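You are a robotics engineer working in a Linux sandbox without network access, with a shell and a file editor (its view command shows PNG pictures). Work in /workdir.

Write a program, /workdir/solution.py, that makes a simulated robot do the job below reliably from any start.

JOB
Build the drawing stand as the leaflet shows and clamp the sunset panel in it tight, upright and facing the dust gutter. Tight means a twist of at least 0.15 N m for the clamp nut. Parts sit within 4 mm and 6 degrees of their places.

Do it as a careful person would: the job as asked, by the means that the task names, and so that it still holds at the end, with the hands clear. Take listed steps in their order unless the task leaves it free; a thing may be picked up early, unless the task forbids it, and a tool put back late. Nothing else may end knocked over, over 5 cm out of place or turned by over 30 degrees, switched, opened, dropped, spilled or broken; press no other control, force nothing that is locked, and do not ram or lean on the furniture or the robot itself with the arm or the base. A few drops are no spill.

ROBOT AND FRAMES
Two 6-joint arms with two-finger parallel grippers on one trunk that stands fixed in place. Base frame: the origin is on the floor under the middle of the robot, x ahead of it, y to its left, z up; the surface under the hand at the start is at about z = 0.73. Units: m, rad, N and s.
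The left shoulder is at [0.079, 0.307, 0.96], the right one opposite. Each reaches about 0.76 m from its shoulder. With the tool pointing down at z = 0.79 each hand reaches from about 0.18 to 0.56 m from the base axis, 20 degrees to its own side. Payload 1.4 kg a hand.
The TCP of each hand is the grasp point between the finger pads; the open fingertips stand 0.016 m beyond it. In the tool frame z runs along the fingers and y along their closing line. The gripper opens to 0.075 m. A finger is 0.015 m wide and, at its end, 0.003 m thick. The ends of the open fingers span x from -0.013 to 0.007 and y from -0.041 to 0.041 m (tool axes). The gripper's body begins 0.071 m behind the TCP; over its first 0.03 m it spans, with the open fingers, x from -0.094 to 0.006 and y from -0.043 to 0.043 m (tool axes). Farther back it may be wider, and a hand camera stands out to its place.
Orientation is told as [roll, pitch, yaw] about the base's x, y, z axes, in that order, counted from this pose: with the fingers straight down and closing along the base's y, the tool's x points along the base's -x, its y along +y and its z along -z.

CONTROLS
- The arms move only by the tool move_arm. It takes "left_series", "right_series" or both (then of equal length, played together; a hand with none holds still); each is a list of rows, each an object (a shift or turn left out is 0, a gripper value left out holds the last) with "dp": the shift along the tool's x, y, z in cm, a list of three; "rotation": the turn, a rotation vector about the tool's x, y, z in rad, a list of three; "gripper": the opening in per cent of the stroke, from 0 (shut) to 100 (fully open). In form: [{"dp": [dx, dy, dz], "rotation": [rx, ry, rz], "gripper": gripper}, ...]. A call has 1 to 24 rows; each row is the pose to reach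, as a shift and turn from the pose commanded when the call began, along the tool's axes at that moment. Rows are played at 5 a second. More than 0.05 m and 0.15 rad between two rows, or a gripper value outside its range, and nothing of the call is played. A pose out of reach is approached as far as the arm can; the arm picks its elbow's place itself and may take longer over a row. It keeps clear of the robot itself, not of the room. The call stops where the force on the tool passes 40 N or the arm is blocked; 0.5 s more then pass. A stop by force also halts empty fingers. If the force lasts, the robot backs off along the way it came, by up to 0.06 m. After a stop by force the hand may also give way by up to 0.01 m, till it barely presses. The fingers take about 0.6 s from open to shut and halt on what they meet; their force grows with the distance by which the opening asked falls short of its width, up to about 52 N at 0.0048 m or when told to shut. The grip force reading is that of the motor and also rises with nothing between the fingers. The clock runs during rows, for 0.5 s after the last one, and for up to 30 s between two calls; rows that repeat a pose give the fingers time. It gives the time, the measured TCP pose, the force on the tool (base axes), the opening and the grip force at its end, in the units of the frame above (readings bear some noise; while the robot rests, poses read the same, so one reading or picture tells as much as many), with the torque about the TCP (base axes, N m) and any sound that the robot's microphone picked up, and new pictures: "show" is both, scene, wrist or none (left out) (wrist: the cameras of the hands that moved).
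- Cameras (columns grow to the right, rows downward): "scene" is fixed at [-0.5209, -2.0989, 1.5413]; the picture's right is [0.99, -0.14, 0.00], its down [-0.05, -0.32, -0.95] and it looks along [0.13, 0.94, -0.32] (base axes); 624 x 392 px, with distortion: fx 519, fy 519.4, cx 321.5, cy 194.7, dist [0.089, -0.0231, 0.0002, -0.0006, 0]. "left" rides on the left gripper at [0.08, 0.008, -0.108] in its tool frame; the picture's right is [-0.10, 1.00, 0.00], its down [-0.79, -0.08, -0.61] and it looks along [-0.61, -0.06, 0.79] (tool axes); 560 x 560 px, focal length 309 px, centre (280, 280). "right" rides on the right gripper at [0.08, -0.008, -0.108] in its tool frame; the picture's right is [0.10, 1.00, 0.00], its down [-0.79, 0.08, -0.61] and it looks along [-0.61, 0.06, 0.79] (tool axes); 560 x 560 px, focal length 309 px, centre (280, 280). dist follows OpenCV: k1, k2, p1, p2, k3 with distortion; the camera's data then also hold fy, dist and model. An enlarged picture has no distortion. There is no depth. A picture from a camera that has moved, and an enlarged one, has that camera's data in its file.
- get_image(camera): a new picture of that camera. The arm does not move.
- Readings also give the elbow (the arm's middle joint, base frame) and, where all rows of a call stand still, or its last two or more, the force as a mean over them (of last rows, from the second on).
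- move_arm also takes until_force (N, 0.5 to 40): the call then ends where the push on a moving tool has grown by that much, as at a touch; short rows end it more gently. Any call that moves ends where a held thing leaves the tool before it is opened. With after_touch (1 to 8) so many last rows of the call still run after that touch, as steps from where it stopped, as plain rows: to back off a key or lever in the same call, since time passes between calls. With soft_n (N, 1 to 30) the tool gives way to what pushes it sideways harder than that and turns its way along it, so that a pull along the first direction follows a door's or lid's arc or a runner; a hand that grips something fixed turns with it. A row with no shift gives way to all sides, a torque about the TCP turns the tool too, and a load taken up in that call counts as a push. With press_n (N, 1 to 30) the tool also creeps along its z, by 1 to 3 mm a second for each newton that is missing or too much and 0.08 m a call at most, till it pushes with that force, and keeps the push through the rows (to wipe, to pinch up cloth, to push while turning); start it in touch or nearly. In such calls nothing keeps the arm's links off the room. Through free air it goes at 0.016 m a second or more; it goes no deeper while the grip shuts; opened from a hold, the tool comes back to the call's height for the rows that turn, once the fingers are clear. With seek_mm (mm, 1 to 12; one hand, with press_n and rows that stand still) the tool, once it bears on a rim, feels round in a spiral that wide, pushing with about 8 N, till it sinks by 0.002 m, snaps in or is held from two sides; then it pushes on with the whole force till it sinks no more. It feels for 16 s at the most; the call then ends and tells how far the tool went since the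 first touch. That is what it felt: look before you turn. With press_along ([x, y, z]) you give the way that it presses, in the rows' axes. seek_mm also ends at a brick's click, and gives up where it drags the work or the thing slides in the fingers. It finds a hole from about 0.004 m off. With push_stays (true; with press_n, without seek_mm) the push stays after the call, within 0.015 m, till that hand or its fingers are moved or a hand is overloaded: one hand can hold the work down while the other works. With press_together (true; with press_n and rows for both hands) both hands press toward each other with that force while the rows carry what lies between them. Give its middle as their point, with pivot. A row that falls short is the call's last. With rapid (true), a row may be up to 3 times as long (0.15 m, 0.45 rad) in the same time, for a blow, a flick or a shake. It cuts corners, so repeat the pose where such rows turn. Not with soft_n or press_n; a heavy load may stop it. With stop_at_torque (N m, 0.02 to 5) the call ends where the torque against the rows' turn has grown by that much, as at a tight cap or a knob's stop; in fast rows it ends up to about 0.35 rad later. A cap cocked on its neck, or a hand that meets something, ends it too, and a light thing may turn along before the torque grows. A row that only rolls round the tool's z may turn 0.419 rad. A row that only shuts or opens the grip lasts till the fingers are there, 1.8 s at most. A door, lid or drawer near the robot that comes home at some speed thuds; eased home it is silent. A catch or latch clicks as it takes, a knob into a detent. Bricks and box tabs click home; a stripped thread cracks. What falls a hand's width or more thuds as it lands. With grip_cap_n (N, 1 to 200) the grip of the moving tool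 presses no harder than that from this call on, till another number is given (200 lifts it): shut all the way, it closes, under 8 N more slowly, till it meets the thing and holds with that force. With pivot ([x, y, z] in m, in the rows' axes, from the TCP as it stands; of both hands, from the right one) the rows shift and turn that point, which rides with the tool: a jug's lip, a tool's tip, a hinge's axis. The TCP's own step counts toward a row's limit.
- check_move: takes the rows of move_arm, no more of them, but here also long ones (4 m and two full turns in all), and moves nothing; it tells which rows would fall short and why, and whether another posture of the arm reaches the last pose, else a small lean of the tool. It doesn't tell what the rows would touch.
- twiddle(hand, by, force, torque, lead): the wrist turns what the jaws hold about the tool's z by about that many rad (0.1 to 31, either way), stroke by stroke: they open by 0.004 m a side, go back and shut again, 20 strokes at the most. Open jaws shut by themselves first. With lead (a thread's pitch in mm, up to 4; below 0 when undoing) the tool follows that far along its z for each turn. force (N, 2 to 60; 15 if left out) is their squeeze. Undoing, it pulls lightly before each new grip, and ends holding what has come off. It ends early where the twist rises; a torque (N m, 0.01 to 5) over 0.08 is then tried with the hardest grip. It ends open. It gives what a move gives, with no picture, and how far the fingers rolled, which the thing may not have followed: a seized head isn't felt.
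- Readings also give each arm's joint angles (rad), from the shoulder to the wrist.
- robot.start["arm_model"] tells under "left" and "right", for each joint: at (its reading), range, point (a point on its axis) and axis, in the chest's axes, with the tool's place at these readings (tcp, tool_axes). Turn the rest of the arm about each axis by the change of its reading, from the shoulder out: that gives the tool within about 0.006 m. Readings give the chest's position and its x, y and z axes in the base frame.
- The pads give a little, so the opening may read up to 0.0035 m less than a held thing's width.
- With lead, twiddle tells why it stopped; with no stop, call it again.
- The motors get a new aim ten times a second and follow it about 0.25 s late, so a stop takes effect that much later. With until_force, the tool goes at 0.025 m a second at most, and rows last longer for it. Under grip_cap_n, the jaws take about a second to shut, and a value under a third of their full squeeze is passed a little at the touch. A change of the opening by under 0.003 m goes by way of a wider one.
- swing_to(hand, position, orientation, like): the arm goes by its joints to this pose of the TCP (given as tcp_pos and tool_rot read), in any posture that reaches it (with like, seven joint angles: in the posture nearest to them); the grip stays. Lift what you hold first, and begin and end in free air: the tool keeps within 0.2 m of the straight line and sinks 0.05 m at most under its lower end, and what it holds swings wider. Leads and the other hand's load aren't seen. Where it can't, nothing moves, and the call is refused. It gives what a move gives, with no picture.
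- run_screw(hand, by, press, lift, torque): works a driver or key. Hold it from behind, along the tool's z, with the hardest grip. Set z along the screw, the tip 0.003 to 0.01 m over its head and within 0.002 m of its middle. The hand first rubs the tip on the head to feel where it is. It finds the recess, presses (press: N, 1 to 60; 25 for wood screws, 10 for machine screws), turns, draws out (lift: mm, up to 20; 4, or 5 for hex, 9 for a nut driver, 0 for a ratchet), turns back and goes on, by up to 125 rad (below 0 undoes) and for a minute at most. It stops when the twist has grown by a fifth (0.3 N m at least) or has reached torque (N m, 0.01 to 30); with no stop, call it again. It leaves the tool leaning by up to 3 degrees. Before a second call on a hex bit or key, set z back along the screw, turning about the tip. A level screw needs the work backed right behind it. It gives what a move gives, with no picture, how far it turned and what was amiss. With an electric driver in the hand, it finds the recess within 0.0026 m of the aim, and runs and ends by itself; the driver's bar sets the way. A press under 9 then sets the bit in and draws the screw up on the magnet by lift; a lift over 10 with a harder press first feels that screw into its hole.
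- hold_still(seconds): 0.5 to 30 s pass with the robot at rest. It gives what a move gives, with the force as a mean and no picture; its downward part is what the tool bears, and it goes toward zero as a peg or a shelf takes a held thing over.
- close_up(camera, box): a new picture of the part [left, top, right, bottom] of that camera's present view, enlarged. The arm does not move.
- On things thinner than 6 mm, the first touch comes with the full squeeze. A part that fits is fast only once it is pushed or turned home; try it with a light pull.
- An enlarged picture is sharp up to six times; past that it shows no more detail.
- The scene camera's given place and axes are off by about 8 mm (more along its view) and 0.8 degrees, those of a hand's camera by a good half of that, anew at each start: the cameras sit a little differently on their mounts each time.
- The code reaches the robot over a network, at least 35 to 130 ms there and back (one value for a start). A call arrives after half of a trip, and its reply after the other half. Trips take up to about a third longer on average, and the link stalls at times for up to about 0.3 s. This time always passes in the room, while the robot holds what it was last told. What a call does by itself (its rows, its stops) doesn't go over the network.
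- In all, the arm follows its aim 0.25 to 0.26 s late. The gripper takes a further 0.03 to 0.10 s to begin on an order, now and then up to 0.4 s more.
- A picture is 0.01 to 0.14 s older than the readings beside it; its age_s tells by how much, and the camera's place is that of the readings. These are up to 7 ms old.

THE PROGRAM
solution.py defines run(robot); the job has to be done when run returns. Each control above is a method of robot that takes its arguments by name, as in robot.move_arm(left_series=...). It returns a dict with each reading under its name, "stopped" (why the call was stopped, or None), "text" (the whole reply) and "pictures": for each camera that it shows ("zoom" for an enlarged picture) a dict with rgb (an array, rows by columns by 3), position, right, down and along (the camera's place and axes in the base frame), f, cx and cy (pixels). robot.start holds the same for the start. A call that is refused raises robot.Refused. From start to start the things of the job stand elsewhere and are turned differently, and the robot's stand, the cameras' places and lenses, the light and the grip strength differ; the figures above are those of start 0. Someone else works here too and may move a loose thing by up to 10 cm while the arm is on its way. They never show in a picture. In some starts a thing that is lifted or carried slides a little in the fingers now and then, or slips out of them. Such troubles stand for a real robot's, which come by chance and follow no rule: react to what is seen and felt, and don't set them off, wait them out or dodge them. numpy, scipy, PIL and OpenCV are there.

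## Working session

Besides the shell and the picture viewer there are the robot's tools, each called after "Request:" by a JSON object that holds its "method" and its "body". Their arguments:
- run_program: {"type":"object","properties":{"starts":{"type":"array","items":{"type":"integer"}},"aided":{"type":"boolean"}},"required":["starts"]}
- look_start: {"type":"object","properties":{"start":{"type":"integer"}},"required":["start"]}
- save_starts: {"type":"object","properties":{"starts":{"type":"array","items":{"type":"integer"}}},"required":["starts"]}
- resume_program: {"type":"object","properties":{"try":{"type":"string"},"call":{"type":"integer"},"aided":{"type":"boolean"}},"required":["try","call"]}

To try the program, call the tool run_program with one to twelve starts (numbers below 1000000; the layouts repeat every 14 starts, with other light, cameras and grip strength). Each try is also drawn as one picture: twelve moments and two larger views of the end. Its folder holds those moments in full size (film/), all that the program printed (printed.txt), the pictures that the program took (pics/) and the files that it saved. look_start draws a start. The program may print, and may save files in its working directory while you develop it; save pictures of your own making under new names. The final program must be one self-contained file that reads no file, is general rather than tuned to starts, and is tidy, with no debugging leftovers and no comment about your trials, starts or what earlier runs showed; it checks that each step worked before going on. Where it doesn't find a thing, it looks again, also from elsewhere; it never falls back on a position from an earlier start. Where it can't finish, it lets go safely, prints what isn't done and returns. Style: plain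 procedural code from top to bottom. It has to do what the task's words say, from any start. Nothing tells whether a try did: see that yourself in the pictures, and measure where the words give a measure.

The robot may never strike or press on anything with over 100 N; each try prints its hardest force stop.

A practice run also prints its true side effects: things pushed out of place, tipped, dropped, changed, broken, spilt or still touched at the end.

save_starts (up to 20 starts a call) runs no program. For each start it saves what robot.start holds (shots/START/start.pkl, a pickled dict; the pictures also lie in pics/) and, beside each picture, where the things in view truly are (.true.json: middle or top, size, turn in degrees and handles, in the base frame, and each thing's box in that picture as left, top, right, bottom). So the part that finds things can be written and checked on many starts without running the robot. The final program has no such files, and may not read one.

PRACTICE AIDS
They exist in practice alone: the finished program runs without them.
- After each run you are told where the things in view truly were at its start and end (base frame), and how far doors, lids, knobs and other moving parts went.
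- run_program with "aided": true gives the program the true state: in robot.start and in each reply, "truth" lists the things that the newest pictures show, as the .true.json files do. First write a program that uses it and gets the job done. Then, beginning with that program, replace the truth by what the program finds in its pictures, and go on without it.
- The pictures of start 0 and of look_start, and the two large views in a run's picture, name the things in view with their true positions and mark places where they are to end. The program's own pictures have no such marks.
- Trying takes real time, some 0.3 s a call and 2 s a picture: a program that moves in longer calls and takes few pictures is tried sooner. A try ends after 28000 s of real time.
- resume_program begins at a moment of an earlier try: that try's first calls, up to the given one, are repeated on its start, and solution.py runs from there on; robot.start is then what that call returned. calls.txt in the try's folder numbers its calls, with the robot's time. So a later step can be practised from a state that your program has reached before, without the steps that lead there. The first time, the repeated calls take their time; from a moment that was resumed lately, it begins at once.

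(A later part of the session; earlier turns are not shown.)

View /workdir/tmp/a.png

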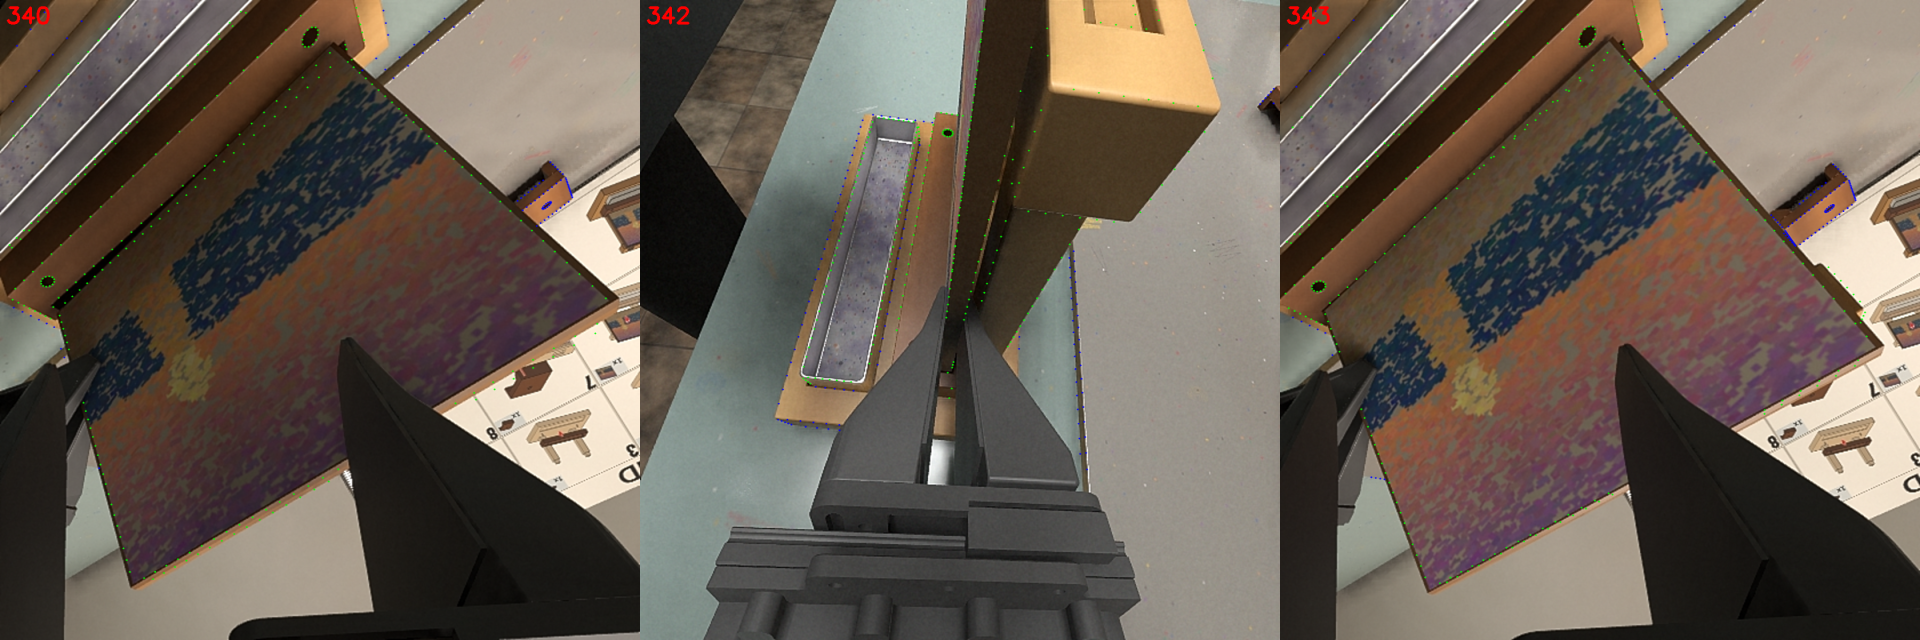

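```bash
cd /workdir; ls; wc -l src/*; cat mk.sh
```

```text
chk.sh
dev
mk.sh
pics
runs
shots
sm.sh
solution.py
src
start0
tmp
   190 src/p1_frames.py
   148 src/p2_models.py
   143 src/p3_filter.py
   202 src/p4_edges.py
   324 src/p5_motion.py
   114 src/p6_look.py
   224 src/p6z_find.py
   253 src/p7_grasp.py
   156 src/p8_build.py
   214 src/p9_fit.py
    70 src/q1_nut.py
    56 src/q2_job.py
  2094 total
#!/bin/bash
# mk.sh            -> final solution;  mk.sh exp.py -> with the dev harness and that experiment
cd /workdir; export LC_ALL=C
if [ -z "$1" ]; then cat src/[pq][0-9]*.py > solution.py; else cat src/[pq][0-9]*.py dev/harness.py "$1" > solution.py; fi
python -c "import ast;ast.parse(open('/workdir/solution.py').read())"
```

```bash
cd /workdir; cat src/p9_fit.py
```

```text
# ---------------------------------------------------------------- fitting the parts

def joint(parent, seat, entry, corner=(0, 0), tilts=(0, 0), push=(0, 0, 2)):
    """A part's seat on its parent and how far above it the two first meet (mm).

    A part that goes into a sharp-edged hole leads with a corner (mm), tilted about x and y, and is pushed
    into the hole's corner and down (N) before it is righted.
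    """
    return SimpleNamespace(parent=parent, seat=frame(np.array(seat) * MM), entry=entry * MM,
                           corner=np.array(corner) * MM, tilts=np.array(tilts), push=np.array(push))


JOINTS = {"post 1": joint("base", (-70, 40, 105), 20),
          "post 2": joint("base", (70, 40, 105), 20),
          "ledge": joint("base", (0, 12, 30), 14),
          "gutter": joint("base", (0, -35, 25.5), 4.5, (100, 17), (0.16, 0.04), (1.5, 1.2, 1.5)),
          "rail": joint("base", (0, 40, 180), 20),
          "panel": joint("ledge", (0, 10, 8.5), 15.5, (0, 3), (0.15, 0), (0, 0.6, 1.5)),
          "clamp": joint("rail", (0, -7.6, 10), 25),
          "nut": joint("rail", (0, 0, 38), 9)}
# The way into a hole, row by row: inset from its corner (mm), height over its rim (mm), and the shares of
# the tilt, of the sideways push and of the downward push.
WAY_IN = np.array([np.interp(range(24), [0, 4, 9, 11, 19, 23], column) for column in
                   ([3, 3, 0, 0, 0, 0], [2.5, -0.2, -0.8, -1, -1.5, -4], [1, 1, 1, 1, 0, 0],
                    [0, 0, 0.8, 1, 1, 0], [0, 0.4, 1, 1, 1, 0.8])]).T
HOME = 0.0022
SEATED = [0.0004, 0.0004, 0.0002, 0.003, 0.003, 0.006]


def parent_of(w, thing):
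    return w.things[JOINTS[thing.name].parent]


def seat_of(w, thing):
    """Where the thing belongs in its parent's frame, turned (if it is symmetric) the way nearest to how it is now."""
    seats = JOINTS[thing.name].seat @ SYMMETRIES[thing.kind]
    return seats[norm(untwist(inv(place_of(thing)) @ place_of(parent_of(w, thing)) @ seats)[:, 3:], axis=1).argmin()]


def meeting_points(thing, seat):
    """Points, in the thing's frame, where it meets its parent."""
    if thing.kind in ("clamp", "nut"):
        return apply(inv(seat), JOINTS["nut"].seat[:3, 3] + 0.008 * np.array([[1, 0, 0], [-1, 0, 0]]))
    return corners(thing, np.eye(4))[np.argsort(corners(thing, seat)[:, 2])[:4]]


def seat_miss(w, thing, seat):
    """How far these points are from their places, in the parent's axes."""
    points = meeting_points(thing, seat)
    return apply(inv(place_of(parent_of(w, thing))) @ place_of(thing), points) - apply(seat, points)


def above_seat(w, thing, seat, height, front=0.0):
    """The tool pose that holds the thing this high above its seat."""
    return place_of(parent_of(w, thing)) @ shift(0, -front, height) @ seat @ inv(thing.pose)


def mouth(thing):
    """The middle of where the thing first meets its parent, in the parent's frame."""
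    fit = JOINTS[thing.name]
    return apply(fit.seat, meeting_points(thing, fit.seat)).mean(0) + [0, 0, fit.entry]


def watch_joint(w, hand, thing):
    """Bring a free hand's camera to where it sees the thing meet the stand."""
    parent = parent_of(w, thing)
    mates = [w.things["post 1"], w.things["post 2"]] if thing.kind == "rail" else [parent]
    return go_to_see(w, hand, apply(place_of(parent), mouth(thing))[0], [thing, *mates])


def look_from_both(w, hand, thing):
    """Look at the thing and the stand with the hand that fits it and, enlarged, with the other one."""
    base = w.things["base"]
    around = apply(place_of(parent_of(w, thing)), mouth(thing) + 0.06 * np.r_[np.eye(3), -np.eye(3)])
    seen = [look(w, hand, thing, base), look(w, other_hand(w, hand), thing, base, zoom_on=np.r_[corners(thing), around])]
    return any(seen) and base.trust > 0


def way_in(w, thing, seat, signs):
    """Tool poses, the point that bears (tool frame) and the forces, to enter by the corner with these signs."""
    fit, parent = JOINTS[thing.name], place_of(parent_of(w, thing))
    inset, height, tilt, sideways, downward = WAY_IN.T[..., None]
    toward = signs * (fit.corner > 0)
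    height = height - 1.5 * downward * fit.corner.any()
    pivot = frame(mouth(thing) + [*signs * fit.corner, 0])
    steps = twist(np.c_[-inset * toward * [1.3, 1] * MM, height * MM, tilt * fit.tilts * [-signs[1], signs[0]], 0 * tilt])
    tools = parent @ pivot @ steps @ inv(pivot) @ shift(z=fit.entry) @ seat @ inv(thing.pose)
    forces = (np.c_[sideways * toward, -downward] * fit.push) @ parent[:3, :3].T
    return tools, (inv(tools[-1]) @ parent @ pivot)[:3, 3], forces


def corners_to_try(w, thing, seat):
    """The signs of the hole's corners by which the arm can bring the thing in, the easiest first."""
    hand = thing.carrier
    signs = np.array([(1, -1), (-1, -1)])
    tools = np.stack([way_in(w, thing, seat, s)[0] for s in signs], 1)
    costs = reach_cost(hand, *tools) + 0.01 * w.random.random(len(signs))
    costs = touch_cost(w, hand, costs, np.full(len(signs), hand.width), [thing.name], tools[9])
    return signs[np.argsort(costs)[:max(np.isfinite(costs).sum(), 1)]]


def bring_over_seat(w, thing, seat):
    hand, entry = thing.carrier, JOINTS[thing.name].entry
    front = 0.04 if thing.kind in ("ledge", "panel") else 0
    travel(w, hand, postures_for(hand, above_seat(w, thing, seat, entry + 0.018, front)))
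    loosen(w, thing, 0.3)
    look(w, hand, thing)
    glide(w, hand, above_seat(w, thing, seat, entry + 0.01), 0.008, True)
    watch_joint(w, other_hand(w, hand), thing)
    look_from_both(w, hand, thing)


def relax(w, hand):
    """Stop pressing: aim the tool at where it is."""
    play(w, [(hand, list(hand.joints + 0.6 * SHAKE))])


def line_up(w, thing, seat, signs):
    """Look and correct until the thing hangs at the beginning of its way in."""
    hand = thing.carrier
    for _ in range(4):
        points = apply(thing.pose, meeting_points(thing, seat))
        settle(w, hand, way_in(w, thing, seat, signs)[0][0], points, 0.0008)
        loosen(w, thing, 0.04)
        seen = look_from_both(w, hand, thing)
        if seen and abs(apply(tool_pose(hand) - way_in(w, thing, seat, signs)[0][0], points)).max() < 0.0013:
            return
        if not seen:
            watch_joint(w, other_hand(w, hand), thing)
    if not seen:
        raise Failed(f"the pictures do not show the {thing.name} over its seat")


def slide_home(w, thing, seat):
    """Slide a part down in short steps until it stops. Gives the height that is left."""
    hand, parent = thing.carrier, place_of(parent_of(w, thing))
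    point = apply(thing.pose, meeting_points(thing, seat)).mean(0)
    relax(w, hand)
    while True:
        x, y, height = seat_miss(w, thing, seat).mean(0)
        heights = np.linspace(height, max(height - 0.005, min(height, 0) - 0.001), 5)
        tools = parent @ shift(0.8 * x, 0.8 * y, heights) @ seat @ inv(thing.pose)
        press_through(w, hand, bearing(hand, tools, point, np.array([0, 0, -1.5])))
        left = seat_miss(w, thing, seat)[:, 2].mean()
        say('slide', seat_miss(w, thing, seat).ravel() * 1e3)
        if heights[-1] < 0 or left > height - 0.0025:
            return left


def has_entered(w, thing, seat):
    miss = seat_miss(w, thing, seat)
    return miss[:, 2].mean() < JOINTS[thing.name].entry - 0.0012 and abs(miss[:, :2]).max() < 0.006


def look_at_joint(w, thing):
    """Look again after a push, which may have shifted the thing in the fingers and the stand on the table."""
    loosen(w, thing, 0.15)
    add_doubt(w, w.things["base"], 0.5 * np.array(NUDGED))
    look_from_both(w, thing.carrier, thing)


def put_into_seat(w, thing, seat):
    """Lower a part into its seat. Where it sticks on the rim, lift it and aim a little to the other side."""
    hand, entry, offset = thing.carrier, JOINTS[thing.name].entry, np.zeros(2)
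    for _, signs in zip(range(7), itertools.cycle(corners_to_try(w, thing, seat))):
        line_up(w, thing, shift(*offset) @ seat, signs)
        press_through(w, hand, bearing(hand, *way_in(w, thing, shift(*offset) @ seat, signs)))
        say('lowered', signs, seat_miss(w, thing, seat).ravel() * 1e3)
        if not has_entered(w, thing, seat):
            look_at_joint(w, thing)
            say('stuck', seat_miss(w, thing, seat).ravel() * 1e3)
        for _ in range(3):
            if has_entered(w, thing, seat):
                slide_home(w, thing, seat)
                look_at_joint(w, thing)
                say('home', seat_miss(w, thing, seat).ravel() * 1e3)
                if seat_miss(w, thing, seat)[:, 2].max() < HOME:
                    return
        offset = np.clip(offset - seat_miss(w, thing, seat)[:, :2].mean(0), -0.003, 0.003) / 2 + w.random.normal(0, 0.0005, 2)
        relax(w, hand)
        rise = max(entry - seat_miss(w, thing, seat)[:, 2].min(), 0) + 0.005
        press_through(w, hand, postures_for(hand, shift(z=np.linspace(0, rise, 8)) @ tool_pose(hand)))
    raise Failed(f"the {thing.name} does not go into its seat")


def fit_part(w, thing, seat):
    """Put a held part into its seat, let go, and see that it sits."""
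    hand, parent = thing.carrier, parent_of(w, thing)
    bring_over_seat(w, thing, seat)
    put_into_seat(w, thing, seat)
    let_go(w, thing, parent, place_of(parent) @ seat, 4 * np.array(SEATED))
    add_doubt(w, w.things["base"], NUDGED)
    seen = look_from_both(w, hand, thing) or (watch_joint(w, other_hand(w, hand), thing) and look_from_both(w, hand, thing))
    say('released', seen, seat_miss(w, thing, seat).ravel() * 1e3)
    if abs(seat_miss(w, thing, seat)).max() > 0.004 or not (seen or thing.trust > 0.3):
        assume(w, thing, None, place_of(thing), JUST_PUT)
        raise Failed(f"the {thing.name} did not stay in its seat")
    lean = [1, 1, 1, 15, 15, 1] if thing.kind == "panel" else 1
    assume(w, thing, parent, place_of(parent) @ JOINTS[thing.name].seat, lean * np.array(SEATED), place_of(thing))


def add_part(w, thing):
    """One move towards having a part in its seat: to where it can be gripped better, or into the seat itself."""
    fit, parent = JOINTS[thing.name], place_of(parent_of(w, thing))
    if not is_hand(thing.carrier):
        move = plan_move(w, thing, parent @ fit.seat, fit.entry + 0.018)
        thing.seat = inv(parent) @ move.goal
        take(w, thing, move)
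        if not move.final:
            put_down(w, thing, move.goal)
            return
    fit_part(w, thing, thing.seat)
```

```bash
cd /workdir; cat src/p7_grasp.py
```

```text
# ---------------------------------------------------------------- taking things and putting them down

def grips_at(point, closing, width, depths, cost=0.0):
    """Tool poses in a thing's frame that pinch it at a point (mm), closing along a level direction, from all round."""
    about, depth, flip = (v.ravel() for v in np.meshgrid(np.radians(np.arange(0, 360, 5)), depths, (0, PI)))
    tools = frame(np.array(point) * MM) @ turn(Z, closing + flip) @ turn(Y, about) @ DOWN @ shift(z=(depth - 16) * MM)
    return [SimpleNamespace(tool=T, width=width * MM, cost=cost + 0.06 * (max(depths) - d)) for T, d in zip(tools, depth)]


def grip_table(grips, upright=0.6):
    """Grips as arrays. `upright` is the cost of a radian between the fingers and the thing's own downward direction."""
    tools = np.array([g.tool for g in grips])
    return SimpleNamespace(tools=tools, widths=np.array([g.width for g in grips]),
                           costs=np.array([g.cost for g in grips]) + upright * np.arccos(np.clip(-tools[:, 2, 2], -1, 1)))


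GRIPS = {
    "post": grip_table([g for s in (-1, 1) for g in grips_at((0, 0, 85 * s), PI / 2, 18, (6, 7), 1.2)
                        + [g for z in (64, 45, 25) for g in grips_at((0, 0, z * s), PI / 2, 26, (5, 7), z / 200)]], 0),
    "ledge": grip_table([g for x in (0, -15, 15, -30, 30, -44, 44) for g in grips_at((x, 0, 16), 0, 36, (5, 10), abs(x) / 100)]),
    "gutter": grip_table([g for x in (0, -25, 25, -55, 55) for g in grips_at((x, 0, 14), 0, 34, (4, 7), abs(x) / 60)]),
    "rail": grip_table([g for x in (0, -20, 20, -40, 40) for g in grips_at((x, 0, 14), 0, 22, (5, 10), abs(x) / 60)]
                       + [g for a in range(6) for g in grips_at((0, 0, 38), a * PI / 6, 5, (5, 10), 3)]),
    "panel": grip_table([g for x in (-80, 80) for z in (55, 70, 85, 100) for g in grips_at((x, 0, z), 0, 6, (5, 8))], 0),
    "clamp": grip_table([g for y in (0, -12, 12) for g in grips_at((0, y, 17), PI / 2, 50, (6, 10), abs(y) / 40)]
                        + [g for x in (0, -12, 12) for g in grips_at((x, 0, 15), 0, 53, (6, 10), abs(x) / 40)]),
    "nut": grip_table([g for a in range(12) for g in grips_at((0, 0, 9), a * PI / 12, 27, (4, 6))]),
}
# The hand may come at a light thing askew (about the vertical, and leaning sideways): it turns as the fingers shut.
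SKEWS = np.array(list(itertools.product((0, -0.15, 0.15, -0.3, 0.3, -0.45, 0.45), (0, -0.15, 0.15, -0.3, 0.3))))
PANEL_SKEWS = np.array([(s * swivel, 0) for swivel in np.arange(0, 0.66, 0.05) for s in (-1, 1)])
LET_GO = {"gutter": 0.007, "panel": -0.0025}
IN_HAND = [0.002, 0.001, 0.002, 0.02, 0.04, 0.02]
NUDGED = [0.002, 0.002, 0.0002, 0.002, 0.002, 0.015]
JUST_PUT = [0.003, 0.003, 0.001, 0.01, 0.01, 0.03]


def backed_off(tools, distance):
    """The same tool poses, drawn back between straight up and along the fingers."""
    way = [0, 0, 1] - tools[..., :3, 2] - tools[..., 2:3, 1] * tools[..., :3, 1]
    return frame(distance * way / norm(way, axis=-1, keepdims=True).clip(0.1)) @ tools


def reach_cost(hand, *stages):
    """The cost of nearing a joint's limit, for tool poses given stage by stage; infinite where out of reach."""
    room = np.min([reach(hand, tools)[2] for tools in stages], 0)
    return np.where(room > 0.02, 6 * np.maximum(0.15 - room, 0), np.inf)


def touch_cost(w, hand, costs, openings, without, *stages):
    """Add to finite costs that of coming near anything with the open hand; infinite where it would touch."""
    costs, around = costs.copy(), solids(w, without)
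    fingers = len(finger_balls(0))
    for tools, opening in itertools.product(stages, np.unique(openings)):
        chosen = np.isfinite(costs) & (openings == opening)
        if chosen.any():
            balls = arm_balls(hand, reach(hand, tools[chosen])[0], min(opening, STROKE))
            arm_gap, finger_gap = gap_to(balls[:, :-fingers], around), gap_to(balls[:, -fingers:], around)
            costs[chosen] += np.where(np.minimum(arm_gap, finger_gap) > 0.0012, (130 * np.maximum(0.012 - arm_gap, 0)) ** 2, np.inf)
    return costs


def ways_to_take(w, hand, thing, T, chosen, skews):
    """For each chosen grip on a thing at T: the least cost of taking it so, the tool pose, and the opening.

    Grips like those that were tried before cost a little more.
    """
    grips = GRIPS[thing.kind]
    square = T @ grips.tools[chosen]
    own_costs = grips.costs[chosen].copy()
    for tried in (grips.tools[grip] for name, grip in thing.grips_tried if name == hand.name):
        own_costs += 0.3 * np.exp(-norm(untwist(inv(tried) @ grips.tools[chosen]) / np.repeat([0.03, 0.4], 3), axis=1) ** 2)
    ways = SimpleNamespace(costs=np.full(len(square), np.inf), tools=square.copy(), openings=np.zeros(len(square)))
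    for swivel, lean in skews:
        if 4 * abs(swivel) + 6 * abs(lean) > ways.costs.min(initial=np.inf) + 0.7:
            continue
        tips = frame((square @ shift(z=0.01))[:, :3, 3])
        tools = shift(z=0.02 * abs(lean)) @ tips @ turn(Z, swivel) @ inv(tips) @ square
        tools = tools @ shift(z=0.01) @ turn(X, lean) @ shift(z=-0.01)
        effort = own_costs + 4 * abs(swivel) + 6 * abs(lean) + reach_cost(hand, tools, backed_off(tools, 0.05))
        for play_room, extra in ((0.024, 0), (0.012, 0.5)):
            openings = grips.widths[chosen] * (1 + swivel ** 2) + play_room + 0.02 * abs(swivel)
            costs = np.where((effort + extra < ways.costs) & (tools[:, 2, 2] < 0), effort + extra, np.inf)
            costs = touch_cost(w, hand, costs, openings, (), tools, backed_off(tools, 0.02), backed_off(tools, 0.05))
            better = costs < ways.costs
            ways.costs[better], ways.tools[better], ways.openings[better] = costs[better], tools[better], openings[better]
    return ways


def cost_to_put(w, hand, thing, T, chosen, height):
    """The cost, for each chosen grip, of lowering a thing to T from this height and letting go.

    It is better if the hand's own camera has the thing's foot in view, and not from straight above.
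    """
    grips = GRIPS[thing.kind]
    tools = T @ grips.tools[chosen]
    stages = tools, shift(z=height) @ tools, backed_off(tools, 0.03)
    cameras = tools @ hand.mount
    sight = [*T[:2, 3], corners(thing, T)[:, 2].min()] - cameras[:, :3, 3]
    sight /= norm(sight, axis=1)[:, None]
    blind = ((sight * cameras[:, :3, 2]).sum(1) < 0.79) | (sight[:, 2] < -0.95)
    openings = grips.widths[chosen] + LET_GO.get(thing.kind, 0.012)
    return touch_cost(w, hand, reach_cost(hand, *stages) + 0.4 * blind, openings, [thing.name], *stages)


def outline_gap(thing, poses, T, bounds):
    """How far, seen from above, a thing at each of these poses stays from a box at T."""
    ours = corners(thing, poses)[..., :2]
    theirs = apply(T, np.array(list(itertools.product(*bounds))))[:, :2]
    axes = np.concatenate([poses[:, :2, :3], np.broadcast_to(T[:2, :3], (len(poses), 2, 3))], 2) + 1e-9
    axes = axes / norm(axes, axis=1, keepdims=True)
    a, b = ours @ axes, theirs @ axes
    return np.maximum(a.min(1) - b.max(1), b.min(1) - a.max(1)).max(1)


def free_room(w, thing, poses):
    """How far, seen from above, a thing at each of these poses stays from all other things."""
    around = [(place_of(t), t.shape.bounds) for t in known(w) if t is not thing and t.kind != "board"]
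    around += [(place_of(w.things["board"]), box) for box in NEIGHBOURS]
    return np.min([outline_gap(thing, poses, *other) for other in around], 0)


def resting_places(w, thing):
    """Where a thing can lie flat on the table or the board, clear of the others and of the site. The panel rests in its block."""
    board, base = w.things["board"], w.things["base"]
    if thing.kind == "panel":
        return slots(w)
    x, y, yaw = (v.ravel() for v in np.meshgrid(np.arange(0.25, 0.54, 0.035), np.arange(-0.54, 0.5, 0.045), np.arange(12) * PI / 6))
    poses = shift(x, y, TABLE_Z) @ turn(Z, yaw) @ RESTING.get(thing.kind, np.eye(4))
    on_board = apply(inv(place_of(board)), corners(thing, poses))
    on_board = ((abs(on_board[..., 0]) < 0.36) & (on_board[..., 1] > 0.01)).all(1)
    poses[on_board, 2, 3] += BOARD_Z - TABLE_Z
    flat = on_board | (outline_gap(thing, poses, place_of(board), board.shape.bounds) > 0.012)
    room = np.minimum(free_room(w, thing, poses), outline_gap(thing, poses, building_site(w), base.shape.bounds) - 0.01)
    return poses[flat & (room > 0.025)]


def best_move(takes, put_costs, chosen, goal):
    """The cheapest pairing of taking and putting, given both for each hand."""
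    moves = []
    for (hand, ways), costs, indices in zip(takes, put_costs, chosen):
        if len(indices):
            k = np.argmin(ways.costs[indices] + costs)
            grip = indices[k]
            moves.append(SimpleNamespace(hand=hand, grip=grip, tool=ways.tools[grip], opening=ways.openings[grip],
                                         cost=ways.costs[grip] + costs[k], goal=goal))
    return min(moves, key=lambda move: move.cost, default=SimpleNamespace(cost=np.inf))


def plan_move(w, thing, goal=None, height=0.03):
    """How to bring a thing to a goal: at once (`final`) or by way of a resting place.

    Without a goal, the thing is only put out of the way. The rail may be fetched by its stud, but not fitted so.
    """
    grips = GRIPS[thing.kind]
    skews = PANEL_SKEWS if thing.kind == "panel" else SKEWS
    takes = [(hand, ways_to_take(w, hand, thing, place_of(thing), slice(None), skews)) for hand in w.hands]
    takeable = [np.flatnonzero(np.isfinite(ways.costs)) for _, ways in takes]
    best, final_costs = SimpleNamespace(cost=np.inf), np.full((2, len(grips.costs)), np.inf)
    fitting = np.flatnonzero(grips.widths > grips.widths.max() / 2)
    for symmetry in [] if goal is None else SYMMETRIES[thing.kind]:
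        costs = [cost_to_put(w, hand, thing, goal @ symmetry, fitting, height) for hand in w.hands]
        final_costs[:, fitting] = np.minimum(final_costs[:, fitting], costs)
        best = min(best, best_move(takes, costs, [fitting] * 2, goal @ symmetry), key=lambda move: move.cost)
    best.final = True
    if best.cost < (np.inf if thing.kind == "panel" else 2.5):
        return best
    if thing.kind == "panel":
        raise Failed("no hand can bring the panel from where it is to the stand")
    places = resting_places(w, thing)
    takeable = [indices[np.argsort(ways.costs[indices])[:40]] for indices, (_, ways) in zip(takeable, takes)]
    onward = [np.argsort(costs + grips.costs)[:min(30, np.isfinite(costs).sum())] for costs in final_costs]

    def rough(choices, costs):
        by_hand = [reach_cost(hand, places[:, None] @ grips.tools[k[::3]]) + c[k[::3]]
                   for hand, k, c in zip(w.hands, choices, costs)]
        return np.concatenate(by_hand, 1).min(1, initial=20)

    distance = norm(places[:, :2, 3] - (place_of(thing) if goal is None else goal)[:2, 3], axis=1)
    guess = distance + 2 * rough(takeable, [ways.costs for _, ways in takes]) + rough(onward, final_costs + grips.costs)
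    for k in np.argsort(guess + w.random.random(len(guess)) * 0.3)[:25]:
        costs = [cost_to_put(w, hand, thing, places[k], indices, 0.04) for hand, indices in zip(w.hands, takeable)]
        move = best_move(takes, costs, takeable, places[k])
        later = [ways_to_take(w, hand, thing, places[k], indices, SKEWS[:1]).costs + costs[indices]
                 for hand, indices, costs in zip(w.hands, onward, final_costs)]
        move.cost, move.final = move.cost + 1.5 + distance[k] + np.concatenate(later).min(initial=20), False
        best = min(best, move, key=lambda m: m.cost)
    if not np.isfinite(best.cost):
        raise Failed(f"no hand can take the {thing.name} where it lies")
    return best


def drawn_into_reach(hand, T, grip):
    """The posture that grips the panel squarely once its side edge has been drawn round as little as is needed."""
    hinge = frame((T @ shift(-grip[0, 3]))[:3, 3])
    tools = hinge @ turn(Z, 0.6 * PANEL_SKEWS[:, 0]) @ inv(hinge) @ T @ grip
    costs = reach_cost(hand, tools, shift(z=0.035) @ tools) + 10 * abs(PANEL_SKEWS[:, 0])
    if not np.isfinite(costs.min()):
        raise Failed("the panel is too far away")
    return postures_for(hand, tools[costs.argmin()])


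def take(w, thing, move):
    """Close a hand on a thing as planned, looking on the way, and lift it."""
    hand, grips = move.hand, GRIPS[thing.kind]
    aim = inv(place_of(thing)) @ move.tool
    thing.grips_tried.append((hand.name, move.grip))
    park(w, other_hand(w, hand))
    travel(w, hand, postures_for(hand, backed_off(move.tool, 0.05)), STROKE)
    for distance in (0.02, 0):
        add_doubt(w, thing, NUDGED)
        if not look(w, hand, thing) and not look_from_afar(w, other_hand(w, hand), thing):
            raise Failed(f"the {thing.name} is not where it was")
        glide(w, hand, backed_off(place_of(thing) @ aim, distance), 0.008, distance == 0, move.opening)
    if thing.kind == "panel":
        go_through(w, hand, [drawn_into_reach(hand, place_of(thing), grips.tools[move.grip])], 0.004, True, 0.022)
    set_grip(w, hand, 0)
    if abs(hand.width - grips.widths[move.grip] + 0.001) > 0.004:
        glide(w, hand, backed_off(tool_pose(hand), 0.04), 0.005, opening=move.opening)
        raise Failed(f"the fingers missed the {thing.name}")
    assume(w, thing, hand, tool_pose(hand) @ inv(grips.tools[move.grip]), IN_HAND, tool_pose(hand))
    glide(w, hand, shift(z=0.035) @ tool_pose(hand) if thing.kind == "panel" else backed_off(tool_pose(hand), 0.05), 0.01)
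    if not look(w, hand, thing):
        loosen(w, thing, 0.5)


def let_go(w, thing, carrier, T, doubt, back=0.04):
    hand = thing.carrier
    assume(w, thing, carrier, T, doubt)
    set_grip(w, hand, hand.width + max(LET_GO.get(thing.kind, 0.012), 0) + 0.001)
    glide(w, hand, backed_off(tool_pose(hand), back), 0.01)


def put_down(w, thing, goal):
    hand = thing.carrier
    travel(w, hand, postures_for(hand, shift(z=0.035) @ goal @ inv(thing.pose)))
    look(w, hand, thing)
    glide(w, hand, shift(z=0.001) @ goal @ inv(thing.pose), 0.006)
    let_go(w, thing, None, goal, JUST_PUT)
    look(w, hand, thing)


def put_aside(w, thing):
    """Lay a held thing on the nearest free place that its grip allows."""
    hand, places = thing.carrier, resting_places(w, thing)
    costs = reach_cost(hand, places @ inv(thing.pose)) + norm(places[:, :3, 3] - middle(thing), axis=1)
    for place in places[np.argsort(costs)[:60]]:
        if np.isfinite(cost_to_put(w, hand, thing, place, [thing.grips_tried[-1][1]], 0.04)[0]):
            put_down(w, thing, place)
            return
    raise Failed(f"there is no place to lay the {thing.name} down")
```

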